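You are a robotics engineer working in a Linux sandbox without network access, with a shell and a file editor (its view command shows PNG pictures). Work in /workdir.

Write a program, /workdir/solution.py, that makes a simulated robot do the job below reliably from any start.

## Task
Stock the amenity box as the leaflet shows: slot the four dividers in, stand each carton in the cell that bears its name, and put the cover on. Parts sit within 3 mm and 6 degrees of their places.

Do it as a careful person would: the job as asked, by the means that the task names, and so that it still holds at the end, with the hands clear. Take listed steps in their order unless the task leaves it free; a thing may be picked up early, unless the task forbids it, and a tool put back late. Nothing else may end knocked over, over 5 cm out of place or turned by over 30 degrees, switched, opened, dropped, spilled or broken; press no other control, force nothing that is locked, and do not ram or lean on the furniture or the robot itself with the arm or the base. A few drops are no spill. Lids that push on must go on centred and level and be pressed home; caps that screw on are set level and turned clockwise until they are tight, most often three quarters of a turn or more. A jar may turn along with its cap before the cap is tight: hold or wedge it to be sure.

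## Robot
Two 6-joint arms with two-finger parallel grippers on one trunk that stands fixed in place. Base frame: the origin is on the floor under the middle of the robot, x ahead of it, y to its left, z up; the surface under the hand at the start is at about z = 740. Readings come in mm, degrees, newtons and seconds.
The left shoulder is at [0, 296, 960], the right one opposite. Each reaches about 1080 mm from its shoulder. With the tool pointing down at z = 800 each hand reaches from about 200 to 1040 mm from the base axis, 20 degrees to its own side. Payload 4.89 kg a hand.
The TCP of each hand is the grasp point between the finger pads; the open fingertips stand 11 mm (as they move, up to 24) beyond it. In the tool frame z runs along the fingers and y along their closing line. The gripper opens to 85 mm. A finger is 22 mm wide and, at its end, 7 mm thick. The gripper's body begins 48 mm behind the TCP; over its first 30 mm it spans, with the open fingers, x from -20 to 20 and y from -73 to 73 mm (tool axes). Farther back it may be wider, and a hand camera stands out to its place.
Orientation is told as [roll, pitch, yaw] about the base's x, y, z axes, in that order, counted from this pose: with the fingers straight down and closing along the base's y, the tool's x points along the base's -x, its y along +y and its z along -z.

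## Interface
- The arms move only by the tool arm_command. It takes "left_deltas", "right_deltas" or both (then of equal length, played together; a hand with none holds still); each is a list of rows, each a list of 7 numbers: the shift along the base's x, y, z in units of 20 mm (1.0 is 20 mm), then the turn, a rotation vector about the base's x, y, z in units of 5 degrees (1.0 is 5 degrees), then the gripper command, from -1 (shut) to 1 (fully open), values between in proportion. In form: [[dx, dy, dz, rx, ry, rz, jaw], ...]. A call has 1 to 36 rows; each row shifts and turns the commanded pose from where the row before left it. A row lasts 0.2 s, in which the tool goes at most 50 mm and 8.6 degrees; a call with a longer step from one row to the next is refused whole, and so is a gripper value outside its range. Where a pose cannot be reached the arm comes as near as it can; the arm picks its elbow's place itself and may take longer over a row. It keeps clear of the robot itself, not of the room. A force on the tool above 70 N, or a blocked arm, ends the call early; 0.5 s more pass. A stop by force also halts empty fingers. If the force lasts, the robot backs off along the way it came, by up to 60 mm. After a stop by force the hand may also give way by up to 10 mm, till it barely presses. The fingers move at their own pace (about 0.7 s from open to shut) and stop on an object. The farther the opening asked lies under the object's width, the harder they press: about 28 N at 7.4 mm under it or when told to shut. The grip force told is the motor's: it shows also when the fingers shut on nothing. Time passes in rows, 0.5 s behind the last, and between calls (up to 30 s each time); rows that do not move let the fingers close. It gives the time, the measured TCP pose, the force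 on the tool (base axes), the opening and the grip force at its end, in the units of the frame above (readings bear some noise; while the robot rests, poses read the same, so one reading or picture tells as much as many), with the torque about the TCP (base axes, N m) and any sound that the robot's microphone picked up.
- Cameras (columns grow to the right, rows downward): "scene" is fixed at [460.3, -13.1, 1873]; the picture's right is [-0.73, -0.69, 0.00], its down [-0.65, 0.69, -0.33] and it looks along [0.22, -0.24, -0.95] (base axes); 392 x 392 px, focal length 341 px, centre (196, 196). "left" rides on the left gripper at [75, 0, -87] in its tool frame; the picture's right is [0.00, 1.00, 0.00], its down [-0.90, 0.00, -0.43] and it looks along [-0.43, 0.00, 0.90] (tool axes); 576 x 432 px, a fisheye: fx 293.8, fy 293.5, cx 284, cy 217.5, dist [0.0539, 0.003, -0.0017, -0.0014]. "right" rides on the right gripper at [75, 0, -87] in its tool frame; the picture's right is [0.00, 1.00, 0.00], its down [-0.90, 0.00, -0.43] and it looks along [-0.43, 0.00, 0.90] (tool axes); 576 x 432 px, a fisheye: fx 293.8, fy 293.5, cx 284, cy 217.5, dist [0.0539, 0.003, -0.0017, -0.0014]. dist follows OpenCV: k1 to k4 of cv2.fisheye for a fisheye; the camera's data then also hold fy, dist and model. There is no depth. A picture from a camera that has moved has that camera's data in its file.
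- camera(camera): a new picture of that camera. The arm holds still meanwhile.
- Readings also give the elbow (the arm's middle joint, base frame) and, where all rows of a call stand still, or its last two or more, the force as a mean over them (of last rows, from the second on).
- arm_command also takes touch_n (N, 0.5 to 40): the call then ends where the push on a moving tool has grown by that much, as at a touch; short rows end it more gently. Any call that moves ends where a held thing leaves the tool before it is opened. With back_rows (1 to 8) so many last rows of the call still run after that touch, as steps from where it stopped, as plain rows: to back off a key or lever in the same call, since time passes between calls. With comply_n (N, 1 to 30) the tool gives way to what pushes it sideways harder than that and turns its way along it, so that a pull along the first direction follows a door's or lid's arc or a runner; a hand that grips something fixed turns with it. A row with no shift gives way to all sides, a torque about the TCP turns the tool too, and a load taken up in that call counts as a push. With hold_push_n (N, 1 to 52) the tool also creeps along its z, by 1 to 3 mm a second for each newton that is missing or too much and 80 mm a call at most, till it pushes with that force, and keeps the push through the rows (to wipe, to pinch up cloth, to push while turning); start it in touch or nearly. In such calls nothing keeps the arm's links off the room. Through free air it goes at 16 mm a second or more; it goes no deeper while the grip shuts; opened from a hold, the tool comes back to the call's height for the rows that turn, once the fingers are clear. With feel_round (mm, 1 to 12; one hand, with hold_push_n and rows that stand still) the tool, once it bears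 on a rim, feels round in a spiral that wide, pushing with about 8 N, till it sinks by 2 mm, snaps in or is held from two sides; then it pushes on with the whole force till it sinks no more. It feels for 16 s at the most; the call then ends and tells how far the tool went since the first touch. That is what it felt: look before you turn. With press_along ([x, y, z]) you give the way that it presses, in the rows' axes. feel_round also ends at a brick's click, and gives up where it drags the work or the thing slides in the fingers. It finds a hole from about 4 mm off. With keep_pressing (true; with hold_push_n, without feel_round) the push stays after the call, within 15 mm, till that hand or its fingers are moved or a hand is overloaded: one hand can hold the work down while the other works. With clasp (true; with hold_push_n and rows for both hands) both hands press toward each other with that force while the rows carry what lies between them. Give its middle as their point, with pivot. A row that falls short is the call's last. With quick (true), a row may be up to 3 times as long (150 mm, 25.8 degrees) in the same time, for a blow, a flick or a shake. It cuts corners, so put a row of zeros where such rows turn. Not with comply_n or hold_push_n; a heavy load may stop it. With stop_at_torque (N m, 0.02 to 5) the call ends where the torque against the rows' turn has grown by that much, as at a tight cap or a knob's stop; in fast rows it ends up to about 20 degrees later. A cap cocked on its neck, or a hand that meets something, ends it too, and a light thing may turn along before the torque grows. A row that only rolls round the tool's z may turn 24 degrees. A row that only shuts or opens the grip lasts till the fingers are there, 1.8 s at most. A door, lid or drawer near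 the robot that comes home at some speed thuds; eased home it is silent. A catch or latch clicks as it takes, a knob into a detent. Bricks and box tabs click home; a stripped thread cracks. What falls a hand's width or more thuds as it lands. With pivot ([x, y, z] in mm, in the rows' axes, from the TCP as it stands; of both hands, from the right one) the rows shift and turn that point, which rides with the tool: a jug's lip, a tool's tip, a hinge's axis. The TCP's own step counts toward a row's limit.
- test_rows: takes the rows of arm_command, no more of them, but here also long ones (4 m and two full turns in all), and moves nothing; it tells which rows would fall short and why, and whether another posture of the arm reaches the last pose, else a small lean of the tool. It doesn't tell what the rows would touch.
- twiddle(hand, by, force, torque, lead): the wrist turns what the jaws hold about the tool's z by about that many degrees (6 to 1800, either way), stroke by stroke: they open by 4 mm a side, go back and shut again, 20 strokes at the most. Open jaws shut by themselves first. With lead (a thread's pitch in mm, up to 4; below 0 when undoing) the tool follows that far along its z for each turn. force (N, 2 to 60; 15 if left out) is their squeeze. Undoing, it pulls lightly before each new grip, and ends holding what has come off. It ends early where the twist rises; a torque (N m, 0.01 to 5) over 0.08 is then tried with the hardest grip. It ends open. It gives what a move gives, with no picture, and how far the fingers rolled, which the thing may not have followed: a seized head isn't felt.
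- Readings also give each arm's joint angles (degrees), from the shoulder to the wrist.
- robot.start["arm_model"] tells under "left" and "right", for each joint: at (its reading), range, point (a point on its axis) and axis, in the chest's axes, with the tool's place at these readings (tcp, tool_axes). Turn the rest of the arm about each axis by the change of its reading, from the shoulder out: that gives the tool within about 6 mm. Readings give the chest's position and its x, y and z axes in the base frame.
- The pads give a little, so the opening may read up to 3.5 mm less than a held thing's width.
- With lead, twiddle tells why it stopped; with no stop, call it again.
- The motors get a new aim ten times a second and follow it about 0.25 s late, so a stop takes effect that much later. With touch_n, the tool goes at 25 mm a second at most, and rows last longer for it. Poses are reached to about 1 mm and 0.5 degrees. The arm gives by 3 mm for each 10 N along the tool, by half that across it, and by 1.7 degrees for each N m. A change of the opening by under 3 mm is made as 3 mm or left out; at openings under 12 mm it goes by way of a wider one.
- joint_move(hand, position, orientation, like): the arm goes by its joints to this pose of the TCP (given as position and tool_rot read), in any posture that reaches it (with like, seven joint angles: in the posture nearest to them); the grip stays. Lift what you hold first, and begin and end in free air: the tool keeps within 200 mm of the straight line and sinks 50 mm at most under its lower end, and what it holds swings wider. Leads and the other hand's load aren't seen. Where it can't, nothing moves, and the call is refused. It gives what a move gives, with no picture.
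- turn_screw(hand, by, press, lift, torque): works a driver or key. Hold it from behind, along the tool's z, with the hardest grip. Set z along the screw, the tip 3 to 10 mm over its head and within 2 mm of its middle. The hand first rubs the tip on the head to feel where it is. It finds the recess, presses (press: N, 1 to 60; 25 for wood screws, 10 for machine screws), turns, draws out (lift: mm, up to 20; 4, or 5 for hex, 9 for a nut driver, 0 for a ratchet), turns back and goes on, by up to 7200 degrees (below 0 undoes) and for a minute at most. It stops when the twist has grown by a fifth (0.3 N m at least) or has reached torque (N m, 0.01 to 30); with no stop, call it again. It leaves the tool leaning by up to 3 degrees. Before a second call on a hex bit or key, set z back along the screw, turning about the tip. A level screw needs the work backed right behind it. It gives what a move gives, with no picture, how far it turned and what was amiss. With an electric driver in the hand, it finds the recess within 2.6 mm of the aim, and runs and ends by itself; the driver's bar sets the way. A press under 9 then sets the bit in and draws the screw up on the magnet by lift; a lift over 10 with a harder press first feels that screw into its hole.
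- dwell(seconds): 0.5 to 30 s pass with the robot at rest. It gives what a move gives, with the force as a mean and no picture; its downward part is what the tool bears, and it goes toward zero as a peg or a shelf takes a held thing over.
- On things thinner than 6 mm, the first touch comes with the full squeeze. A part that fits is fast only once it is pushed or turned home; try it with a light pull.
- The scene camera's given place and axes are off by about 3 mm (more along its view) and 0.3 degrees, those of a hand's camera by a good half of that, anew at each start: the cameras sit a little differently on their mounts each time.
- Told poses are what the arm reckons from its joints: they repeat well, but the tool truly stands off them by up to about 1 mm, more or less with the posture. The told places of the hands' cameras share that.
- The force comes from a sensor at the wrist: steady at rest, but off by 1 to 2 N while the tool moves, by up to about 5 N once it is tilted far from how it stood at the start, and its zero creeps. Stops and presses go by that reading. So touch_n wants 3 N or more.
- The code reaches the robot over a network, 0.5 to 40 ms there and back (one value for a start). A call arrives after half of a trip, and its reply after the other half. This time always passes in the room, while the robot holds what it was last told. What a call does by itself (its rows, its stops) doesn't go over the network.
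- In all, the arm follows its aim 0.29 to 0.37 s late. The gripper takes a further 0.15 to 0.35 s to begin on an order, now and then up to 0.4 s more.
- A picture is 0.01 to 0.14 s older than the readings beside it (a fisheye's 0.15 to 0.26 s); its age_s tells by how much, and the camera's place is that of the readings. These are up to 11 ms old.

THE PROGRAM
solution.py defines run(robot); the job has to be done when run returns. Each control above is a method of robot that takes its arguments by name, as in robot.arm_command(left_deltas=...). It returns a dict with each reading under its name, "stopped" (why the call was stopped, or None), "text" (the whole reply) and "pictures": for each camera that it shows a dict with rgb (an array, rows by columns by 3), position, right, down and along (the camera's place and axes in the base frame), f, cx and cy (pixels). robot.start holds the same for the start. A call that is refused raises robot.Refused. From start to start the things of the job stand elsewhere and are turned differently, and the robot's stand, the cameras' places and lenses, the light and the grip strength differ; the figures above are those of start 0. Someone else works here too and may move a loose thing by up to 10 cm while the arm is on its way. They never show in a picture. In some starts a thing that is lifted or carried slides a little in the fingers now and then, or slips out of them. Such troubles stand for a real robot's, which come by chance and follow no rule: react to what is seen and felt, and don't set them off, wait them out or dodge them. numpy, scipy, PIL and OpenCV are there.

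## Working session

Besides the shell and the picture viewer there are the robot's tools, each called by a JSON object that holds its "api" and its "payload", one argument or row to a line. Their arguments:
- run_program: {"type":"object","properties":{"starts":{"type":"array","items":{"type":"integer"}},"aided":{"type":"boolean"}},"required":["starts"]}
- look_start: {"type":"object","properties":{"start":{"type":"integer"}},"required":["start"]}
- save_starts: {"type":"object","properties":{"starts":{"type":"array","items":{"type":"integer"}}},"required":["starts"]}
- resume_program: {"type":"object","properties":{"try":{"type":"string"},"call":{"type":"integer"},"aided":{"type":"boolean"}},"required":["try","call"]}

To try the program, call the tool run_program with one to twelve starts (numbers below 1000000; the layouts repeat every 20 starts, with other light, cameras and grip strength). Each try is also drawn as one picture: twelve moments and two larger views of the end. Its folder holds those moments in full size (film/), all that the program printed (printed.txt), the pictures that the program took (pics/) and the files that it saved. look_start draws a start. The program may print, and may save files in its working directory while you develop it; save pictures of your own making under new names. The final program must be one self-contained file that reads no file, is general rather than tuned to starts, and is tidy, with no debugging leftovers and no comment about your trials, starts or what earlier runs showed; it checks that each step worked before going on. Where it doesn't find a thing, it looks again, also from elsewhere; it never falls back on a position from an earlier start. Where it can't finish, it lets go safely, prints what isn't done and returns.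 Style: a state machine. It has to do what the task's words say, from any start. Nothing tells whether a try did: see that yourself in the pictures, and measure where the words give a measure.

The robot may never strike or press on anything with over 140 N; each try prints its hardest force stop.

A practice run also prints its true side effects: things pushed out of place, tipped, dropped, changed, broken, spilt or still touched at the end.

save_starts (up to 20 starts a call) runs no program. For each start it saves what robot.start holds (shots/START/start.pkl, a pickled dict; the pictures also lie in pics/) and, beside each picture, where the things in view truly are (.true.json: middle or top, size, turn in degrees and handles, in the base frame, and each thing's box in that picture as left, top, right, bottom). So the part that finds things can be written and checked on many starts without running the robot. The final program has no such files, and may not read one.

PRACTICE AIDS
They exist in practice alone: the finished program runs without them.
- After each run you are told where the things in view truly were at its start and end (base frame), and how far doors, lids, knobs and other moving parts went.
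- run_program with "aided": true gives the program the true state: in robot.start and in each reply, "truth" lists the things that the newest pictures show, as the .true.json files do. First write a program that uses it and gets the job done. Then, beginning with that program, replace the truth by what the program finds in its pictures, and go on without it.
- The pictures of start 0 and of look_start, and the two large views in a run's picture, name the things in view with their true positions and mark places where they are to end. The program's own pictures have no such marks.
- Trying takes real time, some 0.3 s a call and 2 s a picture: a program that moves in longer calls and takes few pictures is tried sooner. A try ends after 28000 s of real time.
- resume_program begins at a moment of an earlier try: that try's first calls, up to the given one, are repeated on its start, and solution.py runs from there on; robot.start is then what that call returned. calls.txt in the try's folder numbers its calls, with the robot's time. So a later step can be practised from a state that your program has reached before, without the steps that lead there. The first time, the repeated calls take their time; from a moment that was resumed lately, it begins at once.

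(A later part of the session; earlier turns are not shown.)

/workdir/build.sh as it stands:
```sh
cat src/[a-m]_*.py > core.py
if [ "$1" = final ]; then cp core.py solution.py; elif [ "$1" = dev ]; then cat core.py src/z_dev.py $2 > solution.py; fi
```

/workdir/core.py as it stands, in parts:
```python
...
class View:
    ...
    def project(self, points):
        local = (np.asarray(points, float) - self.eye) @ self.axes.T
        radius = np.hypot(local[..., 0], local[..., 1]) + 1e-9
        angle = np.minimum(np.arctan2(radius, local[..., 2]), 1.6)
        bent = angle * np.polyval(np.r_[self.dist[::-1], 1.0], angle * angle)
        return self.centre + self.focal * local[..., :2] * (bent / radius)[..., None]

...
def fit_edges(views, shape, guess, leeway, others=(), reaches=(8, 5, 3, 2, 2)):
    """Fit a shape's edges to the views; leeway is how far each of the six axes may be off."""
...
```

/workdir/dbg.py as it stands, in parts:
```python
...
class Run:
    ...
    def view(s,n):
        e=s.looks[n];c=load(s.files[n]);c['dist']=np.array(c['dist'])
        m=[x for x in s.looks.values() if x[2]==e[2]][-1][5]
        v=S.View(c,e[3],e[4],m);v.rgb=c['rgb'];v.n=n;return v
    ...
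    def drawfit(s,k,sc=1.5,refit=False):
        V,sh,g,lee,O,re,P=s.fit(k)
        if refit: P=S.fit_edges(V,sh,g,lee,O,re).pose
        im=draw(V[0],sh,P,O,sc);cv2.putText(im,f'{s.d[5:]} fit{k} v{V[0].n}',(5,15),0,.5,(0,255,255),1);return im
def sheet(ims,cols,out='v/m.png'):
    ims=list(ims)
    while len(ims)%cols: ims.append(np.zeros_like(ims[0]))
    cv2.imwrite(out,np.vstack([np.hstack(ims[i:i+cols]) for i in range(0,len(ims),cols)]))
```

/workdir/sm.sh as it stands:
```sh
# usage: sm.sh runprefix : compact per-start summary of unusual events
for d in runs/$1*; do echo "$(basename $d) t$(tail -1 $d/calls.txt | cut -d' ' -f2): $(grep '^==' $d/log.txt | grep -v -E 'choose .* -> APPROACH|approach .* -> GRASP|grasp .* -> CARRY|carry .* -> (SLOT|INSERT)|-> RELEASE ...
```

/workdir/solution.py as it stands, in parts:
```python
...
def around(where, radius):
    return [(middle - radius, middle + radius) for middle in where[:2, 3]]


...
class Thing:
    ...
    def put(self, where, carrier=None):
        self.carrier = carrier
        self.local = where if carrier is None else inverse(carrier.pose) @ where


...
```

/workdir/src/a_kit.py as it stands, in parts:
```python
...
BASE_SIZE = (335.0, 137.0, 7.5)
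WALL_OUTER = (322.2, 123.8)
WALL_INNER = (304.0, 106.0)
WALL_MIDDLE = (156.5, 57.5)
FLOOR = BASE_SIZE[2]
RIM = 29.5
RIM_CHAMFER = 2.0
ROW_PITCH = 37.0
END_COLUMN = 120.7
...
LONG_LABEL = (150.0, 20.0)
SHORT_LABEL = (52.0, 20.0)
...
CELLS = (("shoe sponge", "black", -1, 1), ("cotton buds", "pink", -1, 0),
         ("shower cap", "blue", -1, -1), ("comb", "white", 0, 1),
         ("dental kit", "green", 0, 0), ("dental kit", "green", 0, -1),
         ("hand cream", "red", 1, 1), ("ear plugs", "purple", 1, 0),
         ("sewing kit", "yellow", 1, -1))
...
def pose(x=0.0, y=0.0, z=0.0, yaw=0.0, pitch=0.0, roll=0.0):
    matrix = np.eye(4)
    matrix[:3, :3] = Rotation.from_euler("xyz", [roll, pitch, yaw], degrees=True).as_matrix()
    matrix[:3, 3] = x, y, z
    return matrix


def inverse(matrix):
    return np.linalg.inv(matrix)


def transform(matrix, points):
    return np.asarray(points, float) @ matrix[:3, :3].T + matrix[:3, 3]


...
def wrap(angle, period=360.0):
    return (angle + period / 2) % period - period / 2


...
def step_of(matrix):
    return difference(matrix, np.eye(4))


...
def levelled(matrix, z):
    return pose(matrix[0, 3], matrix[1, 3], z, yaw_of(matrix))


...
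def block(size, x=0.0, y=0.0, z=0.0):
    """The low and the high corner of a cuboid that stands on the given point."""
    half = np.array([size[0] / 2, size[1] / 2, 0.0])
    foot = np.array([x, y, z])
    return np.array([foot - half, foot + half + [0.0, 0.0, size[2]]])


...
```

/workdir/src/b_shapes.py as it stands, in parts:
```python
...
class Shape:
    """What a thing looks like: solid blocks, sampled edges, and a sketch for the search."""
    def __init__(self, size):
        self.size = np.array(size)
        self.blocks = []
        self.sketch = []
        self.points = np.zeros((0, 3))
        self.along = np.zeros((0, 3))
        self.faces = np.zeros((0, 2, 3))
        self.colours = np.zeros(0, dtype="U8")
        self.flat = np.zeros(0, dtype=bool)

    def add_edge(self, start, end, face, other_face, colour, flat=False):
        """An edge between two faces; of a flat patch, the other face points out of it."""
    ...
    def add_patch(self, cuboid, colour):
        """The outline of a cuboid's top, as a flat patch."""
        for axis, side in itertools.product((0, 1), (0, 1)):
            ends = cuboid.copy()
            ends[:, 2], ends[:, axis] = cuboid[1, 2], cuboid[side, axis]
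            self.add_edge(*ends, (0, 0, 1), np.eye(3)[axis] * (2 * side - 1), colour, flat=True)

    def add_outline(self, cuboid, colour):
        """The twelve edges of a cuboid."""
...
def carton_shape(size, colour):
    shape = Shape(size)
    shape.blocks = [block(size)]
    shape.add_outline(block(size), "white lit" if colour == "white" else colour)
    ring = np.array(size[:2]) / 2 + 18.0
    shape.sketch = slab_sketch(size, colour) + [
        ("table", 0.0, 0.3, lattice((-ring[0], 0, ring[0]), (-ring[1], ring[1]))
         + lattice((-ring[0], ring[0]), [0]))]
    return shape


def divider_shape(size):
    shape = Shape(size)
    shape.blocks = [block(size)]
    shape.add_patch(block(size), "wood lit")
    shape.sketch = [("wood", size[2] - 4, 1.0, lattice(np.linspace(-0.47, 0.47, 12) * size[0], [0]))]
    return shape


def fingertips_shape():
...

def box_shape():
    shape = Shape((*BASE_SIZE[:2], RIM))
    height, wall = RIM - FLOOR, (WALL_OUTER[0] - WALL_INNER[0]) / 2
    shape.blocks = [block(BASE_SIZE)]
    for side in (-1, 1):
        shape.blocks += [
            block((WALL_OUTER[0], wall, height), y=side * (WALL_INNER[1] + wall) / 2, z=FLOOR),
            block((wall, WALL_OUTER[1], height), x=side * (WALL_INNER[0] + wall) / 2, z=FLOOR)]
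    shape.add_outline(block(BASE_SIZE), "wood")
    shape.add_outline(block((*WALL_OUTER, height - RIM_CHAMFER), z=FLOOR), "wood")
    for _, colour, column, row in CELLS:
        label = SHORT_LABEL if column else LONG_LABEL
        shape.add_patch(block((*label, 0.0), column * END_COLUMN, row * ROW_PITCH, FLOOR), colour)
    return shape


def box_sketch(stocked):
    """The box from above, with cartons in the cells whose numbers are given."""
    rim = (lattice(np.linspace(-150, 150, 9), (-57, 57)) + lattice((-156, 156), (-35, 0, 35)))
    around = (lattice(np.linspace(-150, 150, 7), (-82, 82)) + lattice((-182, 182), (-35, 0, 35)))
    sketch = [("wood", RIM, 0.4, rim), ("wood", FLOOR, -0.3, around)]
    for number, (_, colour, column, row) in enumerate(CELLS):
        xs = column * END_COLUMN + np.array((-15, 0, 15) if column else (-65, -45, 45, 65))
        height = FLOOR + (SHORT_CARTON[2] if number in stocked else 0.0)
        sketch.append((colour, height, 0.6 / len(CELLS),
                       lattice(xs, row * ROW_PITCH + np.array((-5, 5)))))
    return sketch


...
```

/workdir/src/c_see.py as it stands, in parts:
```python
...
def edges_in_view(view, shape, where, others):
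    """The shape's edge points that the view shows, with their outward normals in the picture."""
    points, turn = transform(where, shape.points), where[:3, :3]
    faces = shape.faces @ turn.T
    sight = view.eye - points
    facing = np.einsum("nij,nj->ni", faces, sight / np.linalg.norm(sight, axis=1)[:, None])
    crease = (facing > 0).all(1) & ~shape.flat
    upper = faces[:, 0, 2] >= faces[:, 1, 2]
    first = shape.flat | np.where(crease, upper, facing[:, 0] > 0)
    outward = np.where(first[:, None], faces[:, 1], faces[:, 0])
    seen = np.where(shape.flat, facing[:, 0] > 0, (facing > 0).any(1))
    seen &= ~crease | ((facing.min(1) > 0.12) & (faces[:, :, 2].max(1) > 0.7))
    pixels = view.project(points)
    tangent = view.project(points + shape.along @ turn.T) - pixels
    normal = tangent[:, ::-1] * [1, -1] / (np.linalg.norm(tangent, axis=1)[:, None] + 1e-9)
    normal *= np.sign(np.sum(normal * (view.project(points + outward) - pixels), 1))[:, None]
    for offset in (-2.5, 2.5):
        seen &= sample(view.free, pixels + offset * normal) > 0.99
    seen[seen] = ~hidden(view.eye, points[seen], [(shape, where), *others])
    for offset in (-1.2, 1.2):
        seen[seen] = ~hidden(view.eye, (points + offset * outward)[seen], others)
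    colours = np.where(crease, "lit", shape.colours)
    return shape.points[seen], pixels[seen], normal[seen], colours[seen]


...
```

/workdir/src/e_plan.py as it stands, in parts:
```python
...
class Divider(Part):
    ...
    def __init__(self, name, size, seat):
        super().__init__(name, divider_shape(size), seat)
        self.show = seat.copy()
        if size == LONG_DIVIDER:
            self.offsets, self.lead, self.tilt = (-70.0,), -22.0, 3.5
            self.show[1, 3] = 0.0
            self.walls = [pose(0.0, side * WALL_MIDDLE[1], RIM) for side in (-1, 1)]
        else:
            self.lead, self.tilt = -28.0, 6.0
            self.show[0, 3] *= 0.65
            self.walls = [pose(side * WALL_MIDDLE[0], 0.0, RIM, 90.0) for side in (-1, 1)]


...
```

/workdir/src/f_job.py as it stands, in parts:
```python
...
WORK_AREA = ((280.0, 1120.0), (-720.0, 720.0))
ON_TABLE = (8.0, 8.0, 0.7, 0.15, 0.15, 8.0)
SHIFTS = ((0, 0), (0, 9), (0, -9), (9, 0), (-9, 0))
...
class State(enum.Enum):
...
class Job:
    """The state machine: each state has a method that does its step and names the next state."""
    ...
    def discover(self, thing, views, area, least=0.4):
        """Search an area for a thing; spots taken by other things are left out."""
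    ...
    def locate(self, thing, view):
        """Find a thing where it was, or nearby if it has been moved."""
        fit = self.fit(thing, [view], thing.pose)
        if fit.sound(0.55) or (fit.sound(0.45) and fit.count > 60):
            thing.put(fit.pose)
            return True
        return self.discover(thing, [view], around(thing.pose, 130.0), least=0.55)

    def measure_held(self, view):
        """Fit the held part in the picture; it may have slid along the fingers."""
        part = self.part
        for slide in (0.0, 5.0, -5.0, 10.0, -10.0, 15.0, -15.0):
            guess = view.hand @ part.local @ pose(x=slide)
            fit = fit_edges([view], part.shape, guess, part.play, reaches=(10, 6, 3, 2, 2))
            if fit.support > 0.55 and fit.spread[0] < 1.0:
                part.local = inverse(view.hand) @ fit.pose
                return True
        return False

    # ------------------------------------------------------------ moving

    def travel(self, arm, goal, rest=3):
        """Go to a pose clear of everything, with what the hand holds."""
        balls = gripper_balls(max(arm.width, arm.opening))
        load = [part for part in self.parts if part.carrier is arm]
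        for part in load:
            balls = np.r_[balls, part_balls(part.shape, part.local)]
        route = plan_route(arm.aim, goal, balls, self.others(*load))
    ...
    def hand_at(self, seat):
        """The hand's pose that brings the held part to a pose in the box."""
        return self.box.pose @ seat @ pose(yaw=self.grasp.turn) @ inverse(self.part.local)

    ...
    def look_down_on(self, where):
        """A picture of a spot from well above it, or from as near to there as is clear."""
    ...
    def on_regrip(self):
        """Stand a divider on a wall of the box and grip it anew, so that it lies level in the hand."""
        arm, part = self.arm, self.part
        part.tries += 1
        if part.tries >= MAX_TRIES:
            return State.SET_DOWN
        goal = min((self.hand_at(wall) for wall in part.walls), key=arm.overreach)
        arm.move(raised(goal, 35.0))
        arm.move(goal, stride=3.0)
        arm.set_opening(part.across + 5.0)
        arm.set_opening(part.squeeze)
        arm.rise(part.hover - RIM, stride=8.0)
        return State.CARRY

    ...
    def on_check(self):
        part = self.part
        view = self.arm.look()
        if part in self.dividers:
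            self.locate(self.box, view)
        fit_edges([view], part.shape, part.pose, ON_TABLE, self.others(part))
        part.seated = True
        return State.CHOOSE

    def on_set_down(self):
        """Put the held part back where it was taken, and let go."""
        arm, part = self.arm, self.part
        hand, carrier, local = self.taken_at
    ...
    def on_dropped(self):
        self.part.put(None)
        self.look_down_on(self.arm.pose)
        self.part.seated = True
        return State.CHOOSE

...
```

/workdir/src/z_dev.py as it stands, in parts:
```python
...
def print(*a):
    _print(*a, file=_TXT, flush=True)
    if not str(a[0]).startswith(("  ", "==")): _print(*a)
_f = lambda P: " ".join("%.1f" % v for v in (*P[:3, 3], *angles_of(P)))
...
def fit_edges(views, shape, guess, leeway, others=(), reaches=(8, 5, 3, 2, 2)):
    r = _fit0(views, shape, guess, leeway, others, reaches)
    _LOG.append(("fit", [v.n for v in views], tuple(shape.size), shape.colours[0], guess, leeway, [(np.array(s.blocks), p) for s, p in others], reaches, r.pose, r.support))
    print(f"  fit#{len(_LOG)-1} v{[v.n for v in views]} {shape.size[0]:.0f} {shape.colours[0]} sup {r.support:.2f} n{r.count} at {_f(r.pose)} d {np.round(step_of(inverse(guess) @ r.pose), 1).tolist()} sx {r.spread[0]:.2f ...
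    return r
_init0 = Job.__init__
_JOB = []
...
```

```bash
cd /workdir && grep -B3 -A8 "on_grasp first long" runs/013_start2/log.txt | cut -c1-260; grep -B4 -A6 "on_carry second short divider -> DROPPED" runs/013_start6/log.txt | cut -c1-260; python - <<'E'
from dbg import *
R=Run('013_start2')
ims=[R.drawfit(76,2)[100:700,276:876], cv2.resize(R.view(6).rgb[:,:,::-1],(800,600))]
cv2.imwrite('v/m.png',np.hstack(ims))
E
```

```text
  l n9 {'touch_n': 6.0} -> 655.7 234.3 779.9 13.5 0.1 -0.1 F[-0.1, 0.0, 0.0] T[0.0, -0.02, 0.01] w19.2 g0.0 t46.2 
  l n4  -> 655.7 234.3 779.9 13.5 0.1 -0.1 F[0.1, 0.1, -0.1] T[0.0, 0.02, 0.01] w4.9 g36.7 t48.2 
  l n7  -> 655.9 234.1 833.6 13.5 0.0 -0.1 F[0.5, 0.2, -0.4] T[-0.03, 0.08, -0.02] w0.0 g30.6 t50.0 STOP stopped in row 7 (left hand): the held thing left the tool; the commanded pose is now the measured one
== on_grasp first long divider -> CARRY
== on_carry first long divider -> DROPPED
  l n8  -> 645.1 234.1 960.0 0.0 0.0 -0.3 F[0.3, 0.5, -0.4] T[-0.06, 0.03, -0.01] w85.3 g0.1 t52.2 
  truth [([780.0, -91.0, 755.0], -91.0, 0), ([714.0, 292.0, 756.0], 14.0, 0), ([721.0, 250.0, 756.0], 14.0, 0)]
  look 6
== on_dropped first long divider -> CHOOSE
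== on_choose second long divider -> APPROACH
  l n8  -> 646.0 275.1 826.3 13.4 0.3 -0.3 F[-0.2, 0.2, 0.0] T[-0.03, -0.03, 0.0] w18.9 g0.0 t54.4 
  truth [([780.0, -91.0, 755.0], -91.0, 0), ([714.0, 292.0, 756.0], 14.0, 0), ([721.0, 250.0, 756.0], 14.0, 0)]
  l n4  -> 729.6 233.1 809.9 12.0 0.6 0.3 F[0.5, 0.7, -0.6] T[-0.12, 0.07, 0.01] w10.0 g0.2 t481.6 
  l n4  -> 729.6 233.0 809.9 12.0 0.6 0.3 F[0.2, 0.3, -0.1] T[-0.07, 0.01, 0.01] w4.8 g29.4 t483.4 
  l n4  -> 728.9 232.8 838.0 12.1 0.1 0.4 F[0.1, 0.4, -1.2] T[-0.09, 0.02, -0.03] w0.0 g25.7 t484.9 STOP stopped in row 4 (left hand): the held thing left the tool; the commanded pose is now the measured one
== on_regrip second short divider -> CARRY
== on_carry second short divider -> DROPPED
  l n8  -> 718.7 232.4 959.9 0.2 -0.2 0.3 F[-0.4, 0.0, -1.3] T[-0.03, -0.08, -0.02] w85.2 g0.1 t487.1 
  truth [([760.0, 79.0, 755.0], 102.0, 0), ([720.0, 273.0, 742.0], 11.0, 90), ([777.0, -5.0, 759.0], 12.0, 1)]
  look 32
== on_dropped second short divider -> CHOOSE
```

View /workdir/v/m.png

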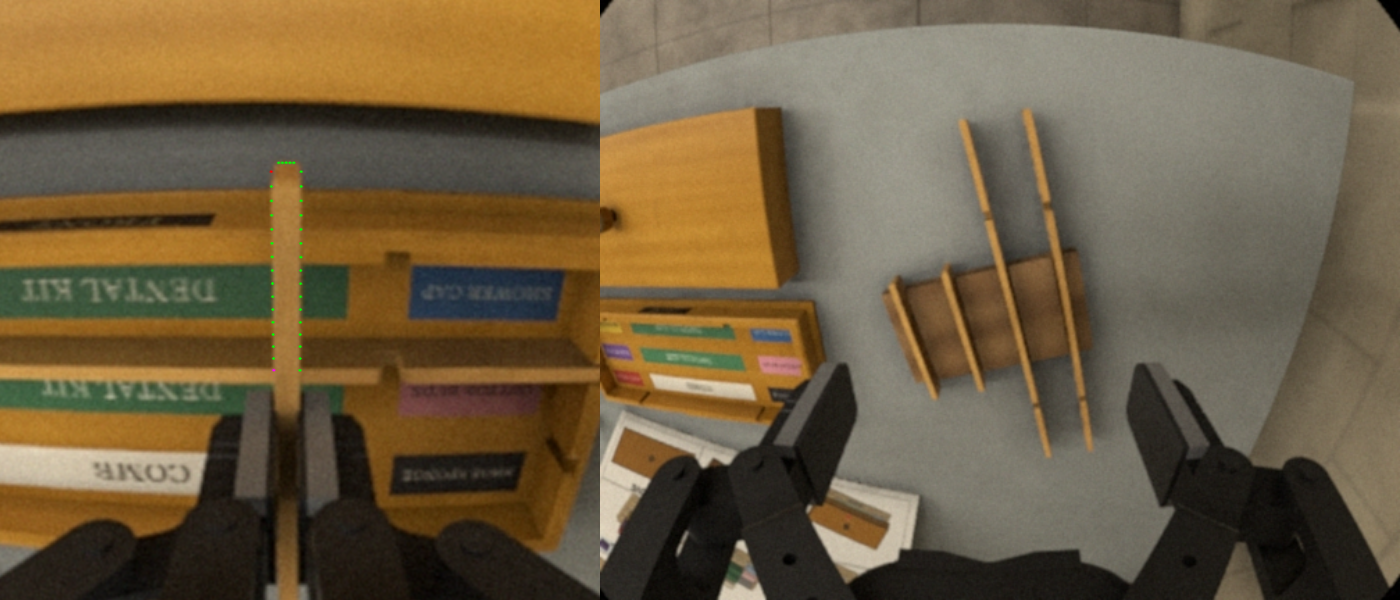

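```bash
cd /workdir
python - <<'E'
def sub(f,a,b,cnt=1):
    s=open(f).read(); assert a in s,(f,a); open(f,'w').write(s.replace(a,b,cnt))
sub('src/b_shapes.py','''    shape.add_patch(block(size), "wood lit")
''','''    shape.add_patch(block(size), "wood lit")
    for side in (-1, 1):
        x, y = side * size[0] / 2, size[1] / 2
        shape.add_edge((x, -y, 0), (x, y, 0), (side, 0, 0), (0, 0, -1), "wood")
''')
s=open('src/f_job.py').read()
i=s.index("    def measure_held");j=s.index("    # ------------------------------------------------------------ moving")
s=s[:i]+'''    def measure_held(self, view):
        """Fit the held part in the picture; it may have slid along the fingers."""
        part, best = self.part, (0.0, None)
        for slide in np.arange(-18.0, 18.1, 3.0):
            guess = view.hand @ inverse(self.grasp.hand) @ pose(x=slide)
            fit = fit_edges([view], part.shape, guess, part.play, reaches=(6, 4, 2, 2))
            merit = fit.count - 2.0 * fit.spread[0] - 0.1 * abs(slide)
            if fit.support > 0.55 and fit.spread[0] < 1.0 and merit > best[0]:
                best = (merit, fit.pose)
        if best[1] is not None:
            part.local = inverse(view.hand) @ best[1]
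        return best[1] is not None

'''+s[j:]
s=s.replace('''        goal = min((self.hand_at(wall)''','''        gripped = inverse(self.grasp.hand)
        part.local = gripped @ pose(x=(inverse(gripped) @ part.local)[0, 3])
        goal = min((self.hand_at(wall)''')
open('src/f_job.py','w').write(s)
E
sh build.sh && cat > t8.py <<'E'
from dbg import *
import sys
def held(V,sh,g,play):
    best=(0,None)
    for slide in np.arange(-18,18.1,3):
        fit=S.fit_edges(V,sh,g@S.pose(x=slide),play,reaches=(6,4,2,2))
        m=fit.count-2*fit.spread[0]-0.1*abs(slide)
        if fit.support>0.55 and fit.spread[0]<1 and m>best[0]: best=(m,fit)
    return best[1]
for r in sys.argv[1:]:
    R=Run(r); out=[]; seen=set()
    for k,e in enumerate(R.log):
        if e[0]=='fit' and e[7][0]==10 and e[1][0] not in seen:
            seen.add(e[1][0])
            V,sh,g,lee,O,re,P=R.fit(k)
            tr=min(R.truth[V[0].n],key=lambda t:np.linalg.norm(np.array(t['centre'])-S.transform(P,(0,0,sh.size[2]/2))))
            f=held(V,sh,g,lee)
            if f is None: out.append('%d:None'%sh.size[0]); continue
            d=S.transform(S.inverse(f.pose),tr['centre'])-(0,0,tr['size'][2]/2)
            out.append('%d:%.1f,%.1f,%.1f'%(sh.size[0],*(-d)))
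    print(r,' '.join(out))
E
python t8.py 013_start2 013_start4 013_start5 013_start6 012_start3 012_start8
```

```text
013_start2 311:1.0,0.0,0.1 113:1.1,-0.1,-0.9 113:1.5,0.1,-0.8 113:-2.3,-0.3,1.6 113:-2.9,-0.1,2.5 113:-2.5,-0.1,1.6 113:-2.4,-0.7,2.8 113:-2.0,-0.6,1.9
013_start4 311:0.8,-0.2,-0.1 311:0.1,0.2,0.4 113:0.1,-0.5,-1.3 113:0.2,-0.5,-1.7
013_start5 311:0.8,-0.9,0.3 311:1.2,-0.6,5.3 311:0.8,-0.6,-0.5 113:1.2,0.2,-1.7 113:-2.4,0.1,-0.1
013_start6 311:0.1,-0.1,0.2 311:0.7,0.2,0.0 311:0.3,-0.4,0.2 113:-2.8,1.0,0.9 113:1.5,0.5,-1.6 113:-2.3,0.0,1.0 113:-3.2,0.4,6.0 113:-2.0,0.7,1.6 113:-2.4,0.9,1.4 113:-3.1,0.5,1.0 113:-2.2,0.7,1.4 113:-2.1,0.7,1.4 113:-2.4,0.7,1.4 113:-2.9,0.6,1.5
012_start3 311:1.8,0.8,-0.0 311:2.1,0.6,0.3 113:1.0,-0.1,-1.2 113:-3.0,-0.8,0.9 113:-0.2,-1.2,-0.2 113:0.1,-0.7,-0.9 55:-1.7,0.2,-1.5 55:1.4,-0.3,-1.2 55:-1.5,0.5,-1.4 160:0.9,0.6,-1.1 160:-0.4,0.4,-1.3 160:0.8,-0.3,-1.3 55:1.9,0.0,-1.0 55:1.0,0.2,-1.2 55:1.8,1.1,-0.8 137:0.4,-0.8,-1.3
012_start8 311:-0.6,-0.5,0.1 311:0.2,-0.1,0.2 113:0.3,-0.8,-0.8 113:0.2,-0.4,-0.6 55:-0.2,0.7,-1.3 55:1.9,0.8,-0.7 55:1.4,-0.3,-1.3 160:0.9,0.7,-1.2 160:-1.1,0.2,-1.4 160:-0.7,-0.3,-1.3 55:-0.7,0.1,-1.3 55:2.3,0.5,-1.6 55:-0.2,0.2,-1.2 137:-0.6,-0.5,-0.6
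```

```bash
cd /workdir && cat > t9.py <<'E'
from dbg import *
ims=[]
for r,idx in (('013_start2',(0,2)),('013_start4',(0,1)),('013_start5',(0,1)),('013_start6',(0,1,2,6)),('012_start3',(0,1))):
    R=Run(r); seen=[]
    for k,e in enumerate(R.log):
        if e[0]=='fit' and e[7][0]==10 and e[2][0]==113 and e[1][0] not in seen:
            seen.append(e[1][0])
            if len(seen)-1 not in idx: continue
            V,sh,g,lee,O,re,P=R.fit(k); v=V[0]
            c=v.project(S.transform(v.hand,(-56.5,0,-14))).astype(int)
            im=cv2.resize(v.rgb[c[1]-25:c[1]+25,c[0]-18:c[0]+18,::-1],None,fx=6,fy=6,interpolation=cv2.INTER_CUBIC)
            ims.append(im)
sheet(ims,6)
E
python t9.py
```

```text
(no output)
```

View /workdir/v/m.png

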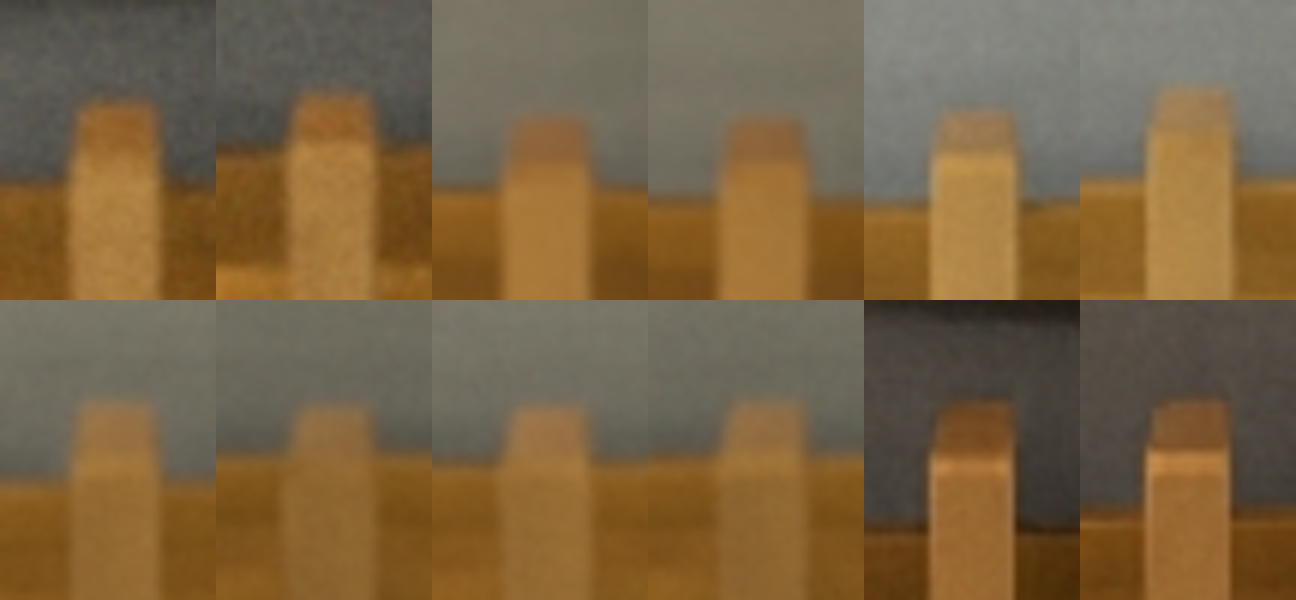

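```bash
cd /workdir && python - <<'E'
def sub(f,a,b,cnt=1):
    s=open(f).read(); assert a in s,(f,a); open(f,'w').write(s.replace(a,b,cnt))
sub('src/b_shapes.py','''    shape.add_patch(block(size), "wood lit")
    for side in (-1, 1):
        x, y = side * size[0] / 2, size[1] / 2
        shape.add_edge((x, -y, 0), (x, y, 0), (side, 0, 0), (0, 0, -1), "wood")
''','''    shape.creases = False
    x, y, z = size[0] / 2, size[1] / 2, size[2]
    for side in (-1, 1):
        shape.add_edge((-x, side * y, z), (x, side * y, z), (0, 0, 1), (0, side, 0), "wood lit", True)
        for height, face in ((0.0, (0, 0, -1)), (z, (0, 0, 1))):
            shape.add_edge((side * x, -y, height), (side * x, y, height), face, (side, 0, 0), "wood lit")
''')
sub('src/b_shapes.py','''        self.blocks = []
''','''        self.creases = True
        self.blocks = []
''')
sub('src/c_see.py',"seen &= ~crease | ((facing.min(1) > 0.12) & (faces[:, :, 2].max(1) > 0.7))","seen &= ~crease | (shape.creases & (facing.min(1) > 0.12) & (faces[:, :, 2].max(1) > 0.7))")
sub('src/e_plan.py',"self.lead, self.tilt = -28.0, 6.0","self.lead, self.tilt = -33.0, 6.0")
E
sh build.sh; python t8.py 013_start2 013_start4 013_start5 013_start6 012_start3 012_start8 | cut -c1-330
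cat > acc.py <<'E'
from dbg import *
import sys
# final placement errors (box frame) from the logged truth
for d in sorted(sum([glob.glob('runs/'+a+'*') for a in sys.argv[1:]],[])):
    R=Run(d); last={}
    for n in sorted(R.truth):
        T=R.truth[n]; b=[t for t in T if t['name']=='amenity box']
        if not b: continue
        B=S.pose(*b[0]['centre'][:2],740,b[0]['yaw'])
        for t in T:
            p=S.transform(S.inverse(B),t['centre'])
            if abs(p[0])<160 and abs(p[1])<60 and t['name'].endswith('carton') and p[2]<27:
                c=(int(round(p[0]/120.7)),int(round(p[1]/37)))
                last[c]=(p[0]-c[0]*120.7,p[1]-c[1]*37,S.wrap(t['yaw']-b[0]['yaw'],180))
    if last: print(d[5:],' '.join('%.1f,%.1f,%.0f'%v for c,v in sorted(last.items())))
E
python acc.py 011 012
```

```text
013_start2 311:1.0,0.0,0.1 113:1.1,-0.1,-0.8 113:1.5,0.2,-0.8 113:0.8,-0.3,2.5 113:-7.6,-0.1,5.3 113:0.7,-0.1,2.5 113:0.8,-0.7,3.3 113:-8.9,-0.6,3.1
013_start4 311:0.8,-0.2,-0.1 311:0.1,0.2,0.4 113:0.2,-0.5,-1.2 113:0.2,-0.5,-1.6
013_start5 311:0.8,-0.9,0.3 311:1.2,-0.6,5.3 311:0.8,-0.6,-0.5 113:1.3,0.2,-1.6 113:0.3,0.0,-1.9
013_start6 311:0.1,-0.1,0.2 311:0.7,0.2,0.0 311:0.3,-0.4,0.2 113:0.5,1.0,-1.0 113:1.5,0.5,-1.6 113:1.0,-0.0,-0.8 113:-0.2,0.3,6.1 113:0.9,0.7,3.0 113:0.5,0.9,1.8 113:0.0,0.4,-1.0 113:1.1,0.8,-0.7 113:0.8,0.7,2.3 113:0.5,0.7,2.4 113:0.1,0.6,3.0
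012_start3 311:1.8,0.8,-0.0 311:2.1,0.6,0.3 113:1.1,-0.1,-1.2 113:0.7,-0.8,-1.4 113:0.4,-1.2,-0.8 113:0.7,-0.7,-1.4 55:-1.7,0.2,-1.5 55:1.4,-0.3,-1.2 55:-1.5,0.5,-1.4 160:0.9,0.6,-1.1 160:-0.4,0.4,-1.3 160:0.8,-0.3,-1.3 55:1.9,0.0,-1.0 55:1.0,0.2,-1.2 55:1.8,1.1,-0.8 137:0.4,-0.8,-1.3
012_start8 311:-0.6,-0.5,0.1 311:0.2,-0.1,0.2 113:0.5,-0.8,-0.9 113:0.3,-0.4,-0.6 55:-0.2,0.7,-1.3 55:1.9,0.8,-0.7 55:1.4,-0.3,-1.3 160:0.9,0.7,-1.2 160:-1.1,0.2,-1.4 160:-0.7,-0.3,-1.3 55:-0.7,0.1,-1.3 55:2.3,0.5,-1.6 55:-0.2,0.2,-1.2 137:-0.6,-0.5,-0.6
011_start0 2.0,0.1,1 0.7,-0.9,1 -0.7,0.1,0 0.4,1.0,0 0.0,1.0,0 -0.4,0.0,0 -1.3,0.9,1 -0.7,-0.1,0 -0.0,1.9,0
012_start3 -0.3,-1.0,0 0.7,-1.0,0 0.7,-1.0,1 -0.0,0.0,0 0.0,0.0,0 0.0,0.0,0 0.3,1.0,0 0.3,0.0,0 0.3,1.0,0
012_start8 -1.3,-0.3,1 -0.1,-2.8,0 0.6,-1.4,0 1.2,-0.2,0 0.9,1.1,1 -0.2,0.3,0 0.4,1.5,1 -0.8,1.7,1 1.0,2.3,1
```

```bash
cd /workdir && for r in 012_start8 011_start0; do grep -E " 335 wood" runs/$r/log.txt | cut -c3-130 | tail -14; done; python - <<'E'
from dbg import *
R=Run('012_start8')
ks=[k for k,e in enumerate(R.log) if e[0]=='fit' and e[2][0]==335][-10:]
sheet([R.drawfit(k,1.0)[:380] for k in ks[1:]],3)
E
```

```text
fit#185 v[26] 335 wood sup 0.67 n229 at 706.6 -61.6 740.0 82.5 -0.1 0.0 d [0.7, -0.6, 0.0, 0.0, -0.1, 0.0] sx 0.12
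fit#203 v[30] 335 wood sup 0.76 n253 at 706.6 -61.7 739.8 82.4 -0.2 0.0 d [-0.1, -0.0, -0.2, 0.0, -0.2, -0.1] sx 0.13
fit#216 v[34] 335 wood sup 0.94 n215 at 706.9 -61.8 739.7 82.4 -0.0 0.0 d [-0.0, -0.4, -0.3, 0.0, -0.0, 0.0] sx 0.30
fit#229 v[38] 335 wood sup 0.94 n95 at 706.9 -61.7 739.8 82.5 -0.0 0.0 d [0.1, 0.0, -0.2, 0.0, -0.0, 0.1] sx 0.30
fit#242 v[42] 335 wood sup 0.98 n64 at 706.7 -62.3 740.0 82.4 0.0 0.0 d [-0.6, 0.1, -0.0, 0.0, 0.0, -0.1] sx 1.58
fit#256 v[46] 335 wood sup 0.70 n208 at 706.7 -62.6 739.9 82.6 0.1 0.0 d [-0.4, -0.1, -0.1, 0.0, 0.1, 0.1] sx 0.12
fit#275 v[50] 335 wood sup 0.47 n27 at 713.9 -65.5 740.0 86.6 0.0 0.0 d [-1.9, -7.5, -0.0, 0.0, 0.0, 4.0] sx 1.17
fit#276 v[50] 335 wood sup 0.41 n24 at 709.0 -63.8 740.0 84.6 -0.0 0.0 d [-0.7, -3.3, 0.0, 0.0, -0.0, 1.6] sx 0.78
fit#277 v[50] 335 wood sup 0.20 n6 at 695.3 -62.1 740.0 83.1 0.0 0.0 d [-0.7, 1.4, -0.0, 0.0, 0.0, 0.1] sx 0.89
fit#278 v[50] 335 wood sup 0.77 n43 at 707.7 -62.4 740.0 82.8 -0.0 -0.0 d [0.5, 7.1, 0.0, -0.0, -0.0, -0.2] sx 0.98
fit#279 v[50] 335 wood sup 0.29 n16 at 706.0 -52.7 740.0 82.7 -0.0 -0.0 d [0.9, 1.0, 0.0, -0.0, -0.0, -0.3] sx 0.96
fit#280 v[50] 335 wood sup 0.42 n25 at 708.2 -72.0 740.0 83.8 0.0 -0.0 d [-0.0, -3.6, -0.0, -0.0, 0.0, 0.8] sx 8.00
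fit#293 v[54] 335 wood sup 0.76 n208 at 706.5 -63.1 739.5 82.5 0.1 0.0 d [-0.8, 1.1, -0.5, 0.0, 0.1, -0.3] sx 0.11
fit#306 v[58] 335 wood sup 1.00 n138 at 706.8 -62.4 739.8 82.5 -0.0 -0.0 d [0.7, -0.3, -0.2, -0.0, -0.0, -0.1] sx 0.77
fit#94 v[15] 335 wood sup 0.46 n326 at 786.5 -80.0 739.3 -88.7 0.1 -0.1 d [0.7, -0.5, -0.7, -0.1, 0.1, 0.3] sx 0.84
fit#95 v[15] 335 wood sup 0.55 n389 at 786.7 -70.1 738.7 -88.7 0.1 0.0 d [8.7, -0.2, -1.3, 0.0, 0.1, 0.3] sx 0.14
fit#108 v[19] 335 wood sup 0.55 n360 at 786.8 -69.7 739.4 -88.6 0.1 -0.0 d [-0.4, 0.2, -0.6, -0.0, 0.1, 0.1] sx 0.17
fit#112 v[20] 335 wood sup 0.56 n378 at 786.7 -69.9 739.1 -88.6 0.1 -0.0 d [0.2, -0.2, -0.9, -0.0, 0.1, -0.0] sx 0.19
fit#133 v[25] 335 wood sup 0.67 n299 at 785.8 -70.8 739.3 -88.8 -0.2 -0.0 d [0.9, -1.0, -0.7, -0.0, -0.2, -0.2] sx 0.10
fit#147 v[29] 335 wood sup 0.72 n192 at 786.2 -69.9 739.7 -88.7 -0.0 0.0 d [-0.9, 0.5, -0.3, 0.0, -0.0, 0.1] sx 0.19
fit#160 v[33] 335 wood sup 0.84 n211 at 786.0 -70.3 739.2 -88.9 -0.1 0.0 d [0.4, -0.2, -0.8, 0.0, -0.1, -0.2] sx 0.18
fit#173 v[37] 335 wood sup 0.91 n277 at 786.0 -69.8 739.4 -88.8 0.0 -0.1 d [-0.5, 0.0, -0.6, -0.1, 0.0, 0.2] sx 0.12
fit#186 v[41] 335 wood sup 0.69 n68 at 786.0 -70.5 739.8 -88.6 -0.0 0.0 d [0.8, -0.0, -0.2, 0.0, -0.0, 0.1] sx 0.26
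fit#199 v[45] 335 wood sup 1.00 n62 at 786.2 -70.3 740.0 -88.9 0.0 0.0 d [-0.2, 0.2, -0.0, 0.0, 0.0, -0.2] sx 1.97
fit#218 v[49] 335 wood sup 0.76 n227 at 786.6 -69.6 739.5 -88.8 0.1 -0.0 d [-0.7, 0.4, -0.5, -0.0, 0.1, 0.1] sx 0.15
fit#237 v[53] 335 wood sup 0.68 n153 at 785.9 -69.5 739.9 -88.7 0.0 -0.0 d [-0.1, -0.6, -0.1, -0.0, 0.0, 0.1] sx 0.11
fit#250 v[57] 335 wood sup 0.93 n66 at 786.5 -69.5 740.0 -88.8 0.0 0.0 d [-0.0, 0.5, -0.0, 0.0, 0.0, -0.2] sx 8.00
fit#263 v[61] 335 wood sup 0.99 n136 at 786.9 -69.5 740.0 -88.9 0.0 -0.0 d [0.0, 0.4, -0.0, -0.0, 0.0, -0.0] sx 1.09
```

View /workdir/v/m.png

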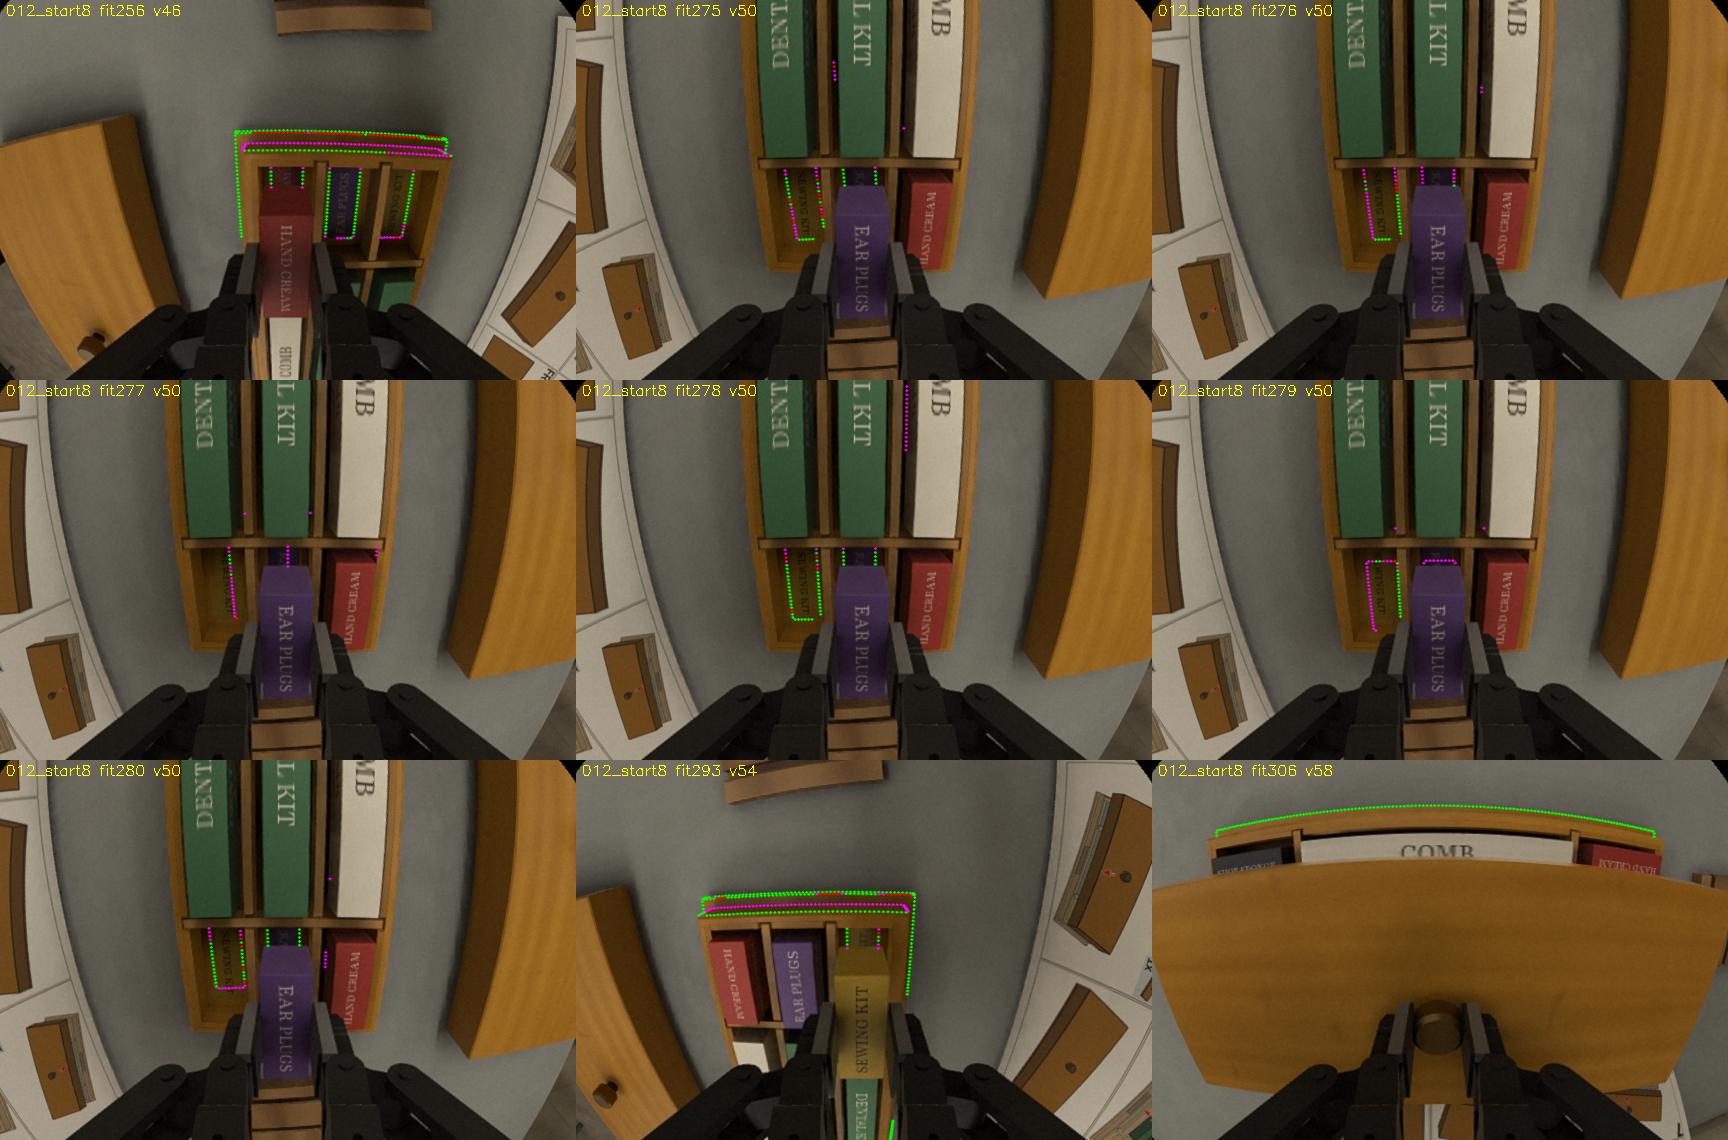

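```bash
cd /workdir && python - <<'E'
def sub(f,a,b,cnt=1):
    s=open(f).read(); assert a in s,(f,a); open(f,'w').write(s.replace(a,b,cnt))
s=open('src/b_shapes.py').read()
i=s.index("def box_shape");j=s.index("def box_sketch")
s=s[:i]+'''def box_shape(dividers=()):
    """The box, with the dividers (size and seat) that stand in it."""
    shape = Shape((*BASE_SIZE[:2], RIM))
    height = RIM - FLOOR
    body = block((*WALL_OUTER, height - RIM_CHAMFER), z=FLOOR)
    shape.blocks = [block(BASE_SIZE)]
    for side in (-1, 1):
        shape.blocks += [block((2 * WALL_MIDDLE[0], WALL_TOP, height), y=side * WALL_MIDDLE[1], z=FLOOR),
                         block((WALL_TOP, 2 * WALL_MIDDLE[1], height), x=side * WALL_MIDDLE[0], z=FLOOR)]
    shape.add_outline(block(BASE_SIZE), "wood")
    shape.add_outline(body, "wood")
    for _, colour, column, row in CELLS:
        label = SHORT_LABEL if column else LONG_LABEL
        shape.add_patch(block((*label, 0.0), column * END_COLUMN, row * ROW_PITCH, FLOOR), colour)
    for size, seat in dividers:
        shape.add_patch(np.sort(transform(seat, block(size)), axis=0), "lit")
    return shape


'''+s[j:]
open('src/b_shapes.py','w').write(s)
sub('src/a_kit.py','WALL_INNER = (304.0, 106.0)\n','')
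sub('src/a_kit.py','WALL_MIDDLE = (156.5, 57.5)\n','WALL_MIDDLE = (156.5, 57.5)\nWALL_TOP = 5.0\n')
E
sh build.sh; cat > t10.py <<'E'
from dbg import *
import sys
D=[(S.LONG_DIVIDER,S.pose(0,18.5,7.5)),(S.LONG_DIVIDER,S.pose(0,-18.5,7.5)),(S.SHORT_DIVIDER,S.pose(-87,0,7.5,90)),(S.SHORT_DIVIDER,S.pose(87,0,7.5,90))]
for r in ('011_start0','012_start3','012_start8'):
    R=Run(r); ks={}
    for k,e in enumerate(R.log):
        if e[0]=='fit' and e[2][0]==335: ks.setdefault(e[1][0],k)
    ks=list(ks.values())[-10:]
    F=[R.fit(k) for k in ks]
    ref=S.levelled(F[0][6],740)
    for name,sh in (('plain',S.box_shape()),('div',S.box_shape(D))):
        out=[]
        for V,_,g,lee,O,re,P in F:
            O=[(s,ref@S.inverse(g)@p if np.linalg.norm((p-g)[:2,3])<160 and p[2,3]<750 and p[2,3]>745 else p) for s,p in O]
            f=S.fit_edges(V,sh,ref,(2,2,.7,.15,.15,1),O,(6,4,2,2))
            d=S.step_of(S.inverse(ref)@f.pose)
            out.append('%.1f,%.1f,%.1f s%.2f/%d/%.1f'%(d[0],d[1],d[5],f.support,f.count,f.spread[0]))
        print(r,name,' | '.join(out))
E
python t10.py
```

```text
011_start0 plain -0.0,-0.0,0.0 s0.65/362/0.1 | -0.8,0.4,0.0 s0.61/334/0.2 | -0.6,0.3,-0.1 s0.76/297/0.1 | -1.0,0.3,0.0 s0.80/364/0.1 | -0.1,0.0,-0.0 s0.53/214/0.2 | 0.4,0.4,-0.0 s0.71/151/1.2 | -1.5,0.7,0.1 s0.67/264/0.1 | -1.3,0.5,0.1 s0.58/238/0.1 | -0.8,0.5,0.0 s0.73/154/0.3 | -0.4,1.1,-0.0 s0.55/152/0.4
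011_start0 div -0.1,-0.0,0.0 s0.66/364/0.1 | -0.7,0.5,0.1 s0.68/455/0.1 | -0.6,0.3,-0.0 s0.76/297/0.1 | -1.1,0.4,0.0 s0.82/404/0.1 | 0.1,0.2,0.0 s0.70/449/0.1 | -0.3,0.4,0.0 s0.74/177/0.7 | -1.2,1.0,0.0 s0.70/344/0.1 | -1.3,0.9,-0.0 s0.66/333/0.1 | -0.9,0.5,0.0 s0.73/154/0.3 | -0.3,1.1,-0.0 s0.55/153/0.4
012_start3 plain -0.1,-0.0,0.0 s0.58/327/0.1 | -1.0,0.2,-0.0 s0.64/357/0.2 | 0.3,0.4,-0.0 s0.61/282/0.1 | -1.4,0.7,-0.1 s0.80/368/0.1 | -0.2,0.6,-0.1 s0.71/288/0.2 | -1.1,0.9,-0.0 s0.71/219/0.2 | -1.5,1.1,-0.1 s0.66/255/0.1 | -1.5,1.3,-0.1 s0.58/226/0.1 | -1.3,1.5,-0.1 s0.58/164/0.1 | -0.9,0.9,-0.0 s0.54/155/0.4
012_start3 div -0.1,0.1,0.0 s0.68/504/0.1 | -0.7,0.3,0.0 s0.76/627/0.1 | 0.2,0.5,-0.0 s0.70/420/0.1 | -1.7,0.8,-0.0 s0.86/580/0.1 | 0.1,0.7,-0.0 s0.81/513/0.1 | -1.5,1.1,-0.0 s0.82/433/0.1 | -1.6,1.3,-0.0 s0.76/418/0.1 | -1.4,1.4,0.0 s0.72/412/0.1 | -1.3,1.5,-0.0 s0.69/262/0.1 | -0.9,0.9,-0.0 s0.55/156/0.4
012_start8 plain 0.0,0.0,0.0 s0.69/318/0.2 | 0.5,-0.5,-0.0 s0.60/311/0.1 | 0.4,-0.6,-0.1 s0.70/296/0.1 | 0.6,-0.9,-0.0 s0.80/303/0.3 | 0.6,-0.8,-0.0 s0.60/241/0.3 | 0.3,-0.8,-0.0 s0.73/149/1.1 | -0.5,-0.4,-0.1 s0.68/270/0.1 | -0.2,-0.8,-0.0 s0.56/187/0.3 | -0.7,-0.5,0.0 s0.69/258/0.1 | -0.0,-0.9,0.0 s0.55/157/0.4
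012_start8 div -0.1,-0.1,0.0 s0.81/625/0.1 | 0.5,-0.6,-0.0 s0.71/516/0.1 | 0.5,-0.7,-0.1 s0.79/453/0.1 | 0.3,-1.0,-0.0 s0.88/562/0.1 | 0.5,-0.7,-0.0 s0.76/495/0.1 | -0.1,-0.9,-0.0 s0.88/397/0.1 | -0.5,-0.6,-0.1 s0.79/471/0.1 | -0.5,-0.9,-0.0 s0.75/444/0.1 | -0.7,-0.7,0.1 s0.74/351/0.1 | -0.0,-0.9,0.0 s0.55/157/0.4
```

```bash
cd /workdir && python - <<'E'
def sub(f,a,b,cnt=1):
    s=open(f).read(); assert a in s,(f,a); open(f,'w').write(s.replace(a,b,cnt))
sub('src/b_shapes.py','''shape.add_outline(block(size), "white lit" if''','''shape.add_outline(block(np.subtract(size, (0.4, 0.4, 0.0))), "white lit" if''')
sub('src/f_job.py','ON_TABLE = (8.0, 8.0, 0.7, 0.15, 0.15, 8.0)','ON_TABLE = (3.0, 3.0, 0.7, 0.15, 0.15, 3.0)')
sub('src/f_job.py','''        fit = self.fit(thing, [view], thing.pose)
''','''        fit = self.fit(thing, [view], thing.pose, SHIFTS)
''')
sub('src/f_job.py','''        part.seated = True
        return State.CHOOSE

    def on_set_down''','''        part.seated = True
        self.box.shape = box_shape([(divider.shape.size, divider.seat)
                                    for divider in self.dividers if divider.seated])
        return State.CHOOSE

    def on_set_down''')
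sub('src/f_job.py','''        self.part.put(None)
        self.look_down_on(self.arm.pose)
        self.part.seated = True
''','''        part, last = self.part, self.part.pose
        part.put(None)
        view = self.look_down_on(last)
        if part in self.dividers or not self.discover(part, [view], around(last, 120.0), least=0.7):
            part.seated = True
''')
sub('src/z_dev.py','''    print(f"  fit#{len(_LOG)-1}''','''    if reaches[0] != 6: print(f"  fit#{len(_LOG)-1}''')
s=open('src/z_dev.py').read()
s=s.replace('''_init0 = Job.__init__''','''_mh0 = Job.measure_held
def _mh(self, view):
    ok = _mh0(self, view)
    P = view.hand @ self.part.local
    print(f"  held {ok} at {_f(P @ pose(z=self.part.shape.size[2] / 2))} d {np.round(step_of(self.grasp.hand @ self.part.local), 1).tolist()}")
    return ok
Job.measure_held = _mh
_init0 = Job.__init__''')
open('src/z_dev.py','w').write(s)
E
sh build.sh dev && python -c "import ast;ast.parse(open('solution.py').read())"
```

```text
(no output)
```

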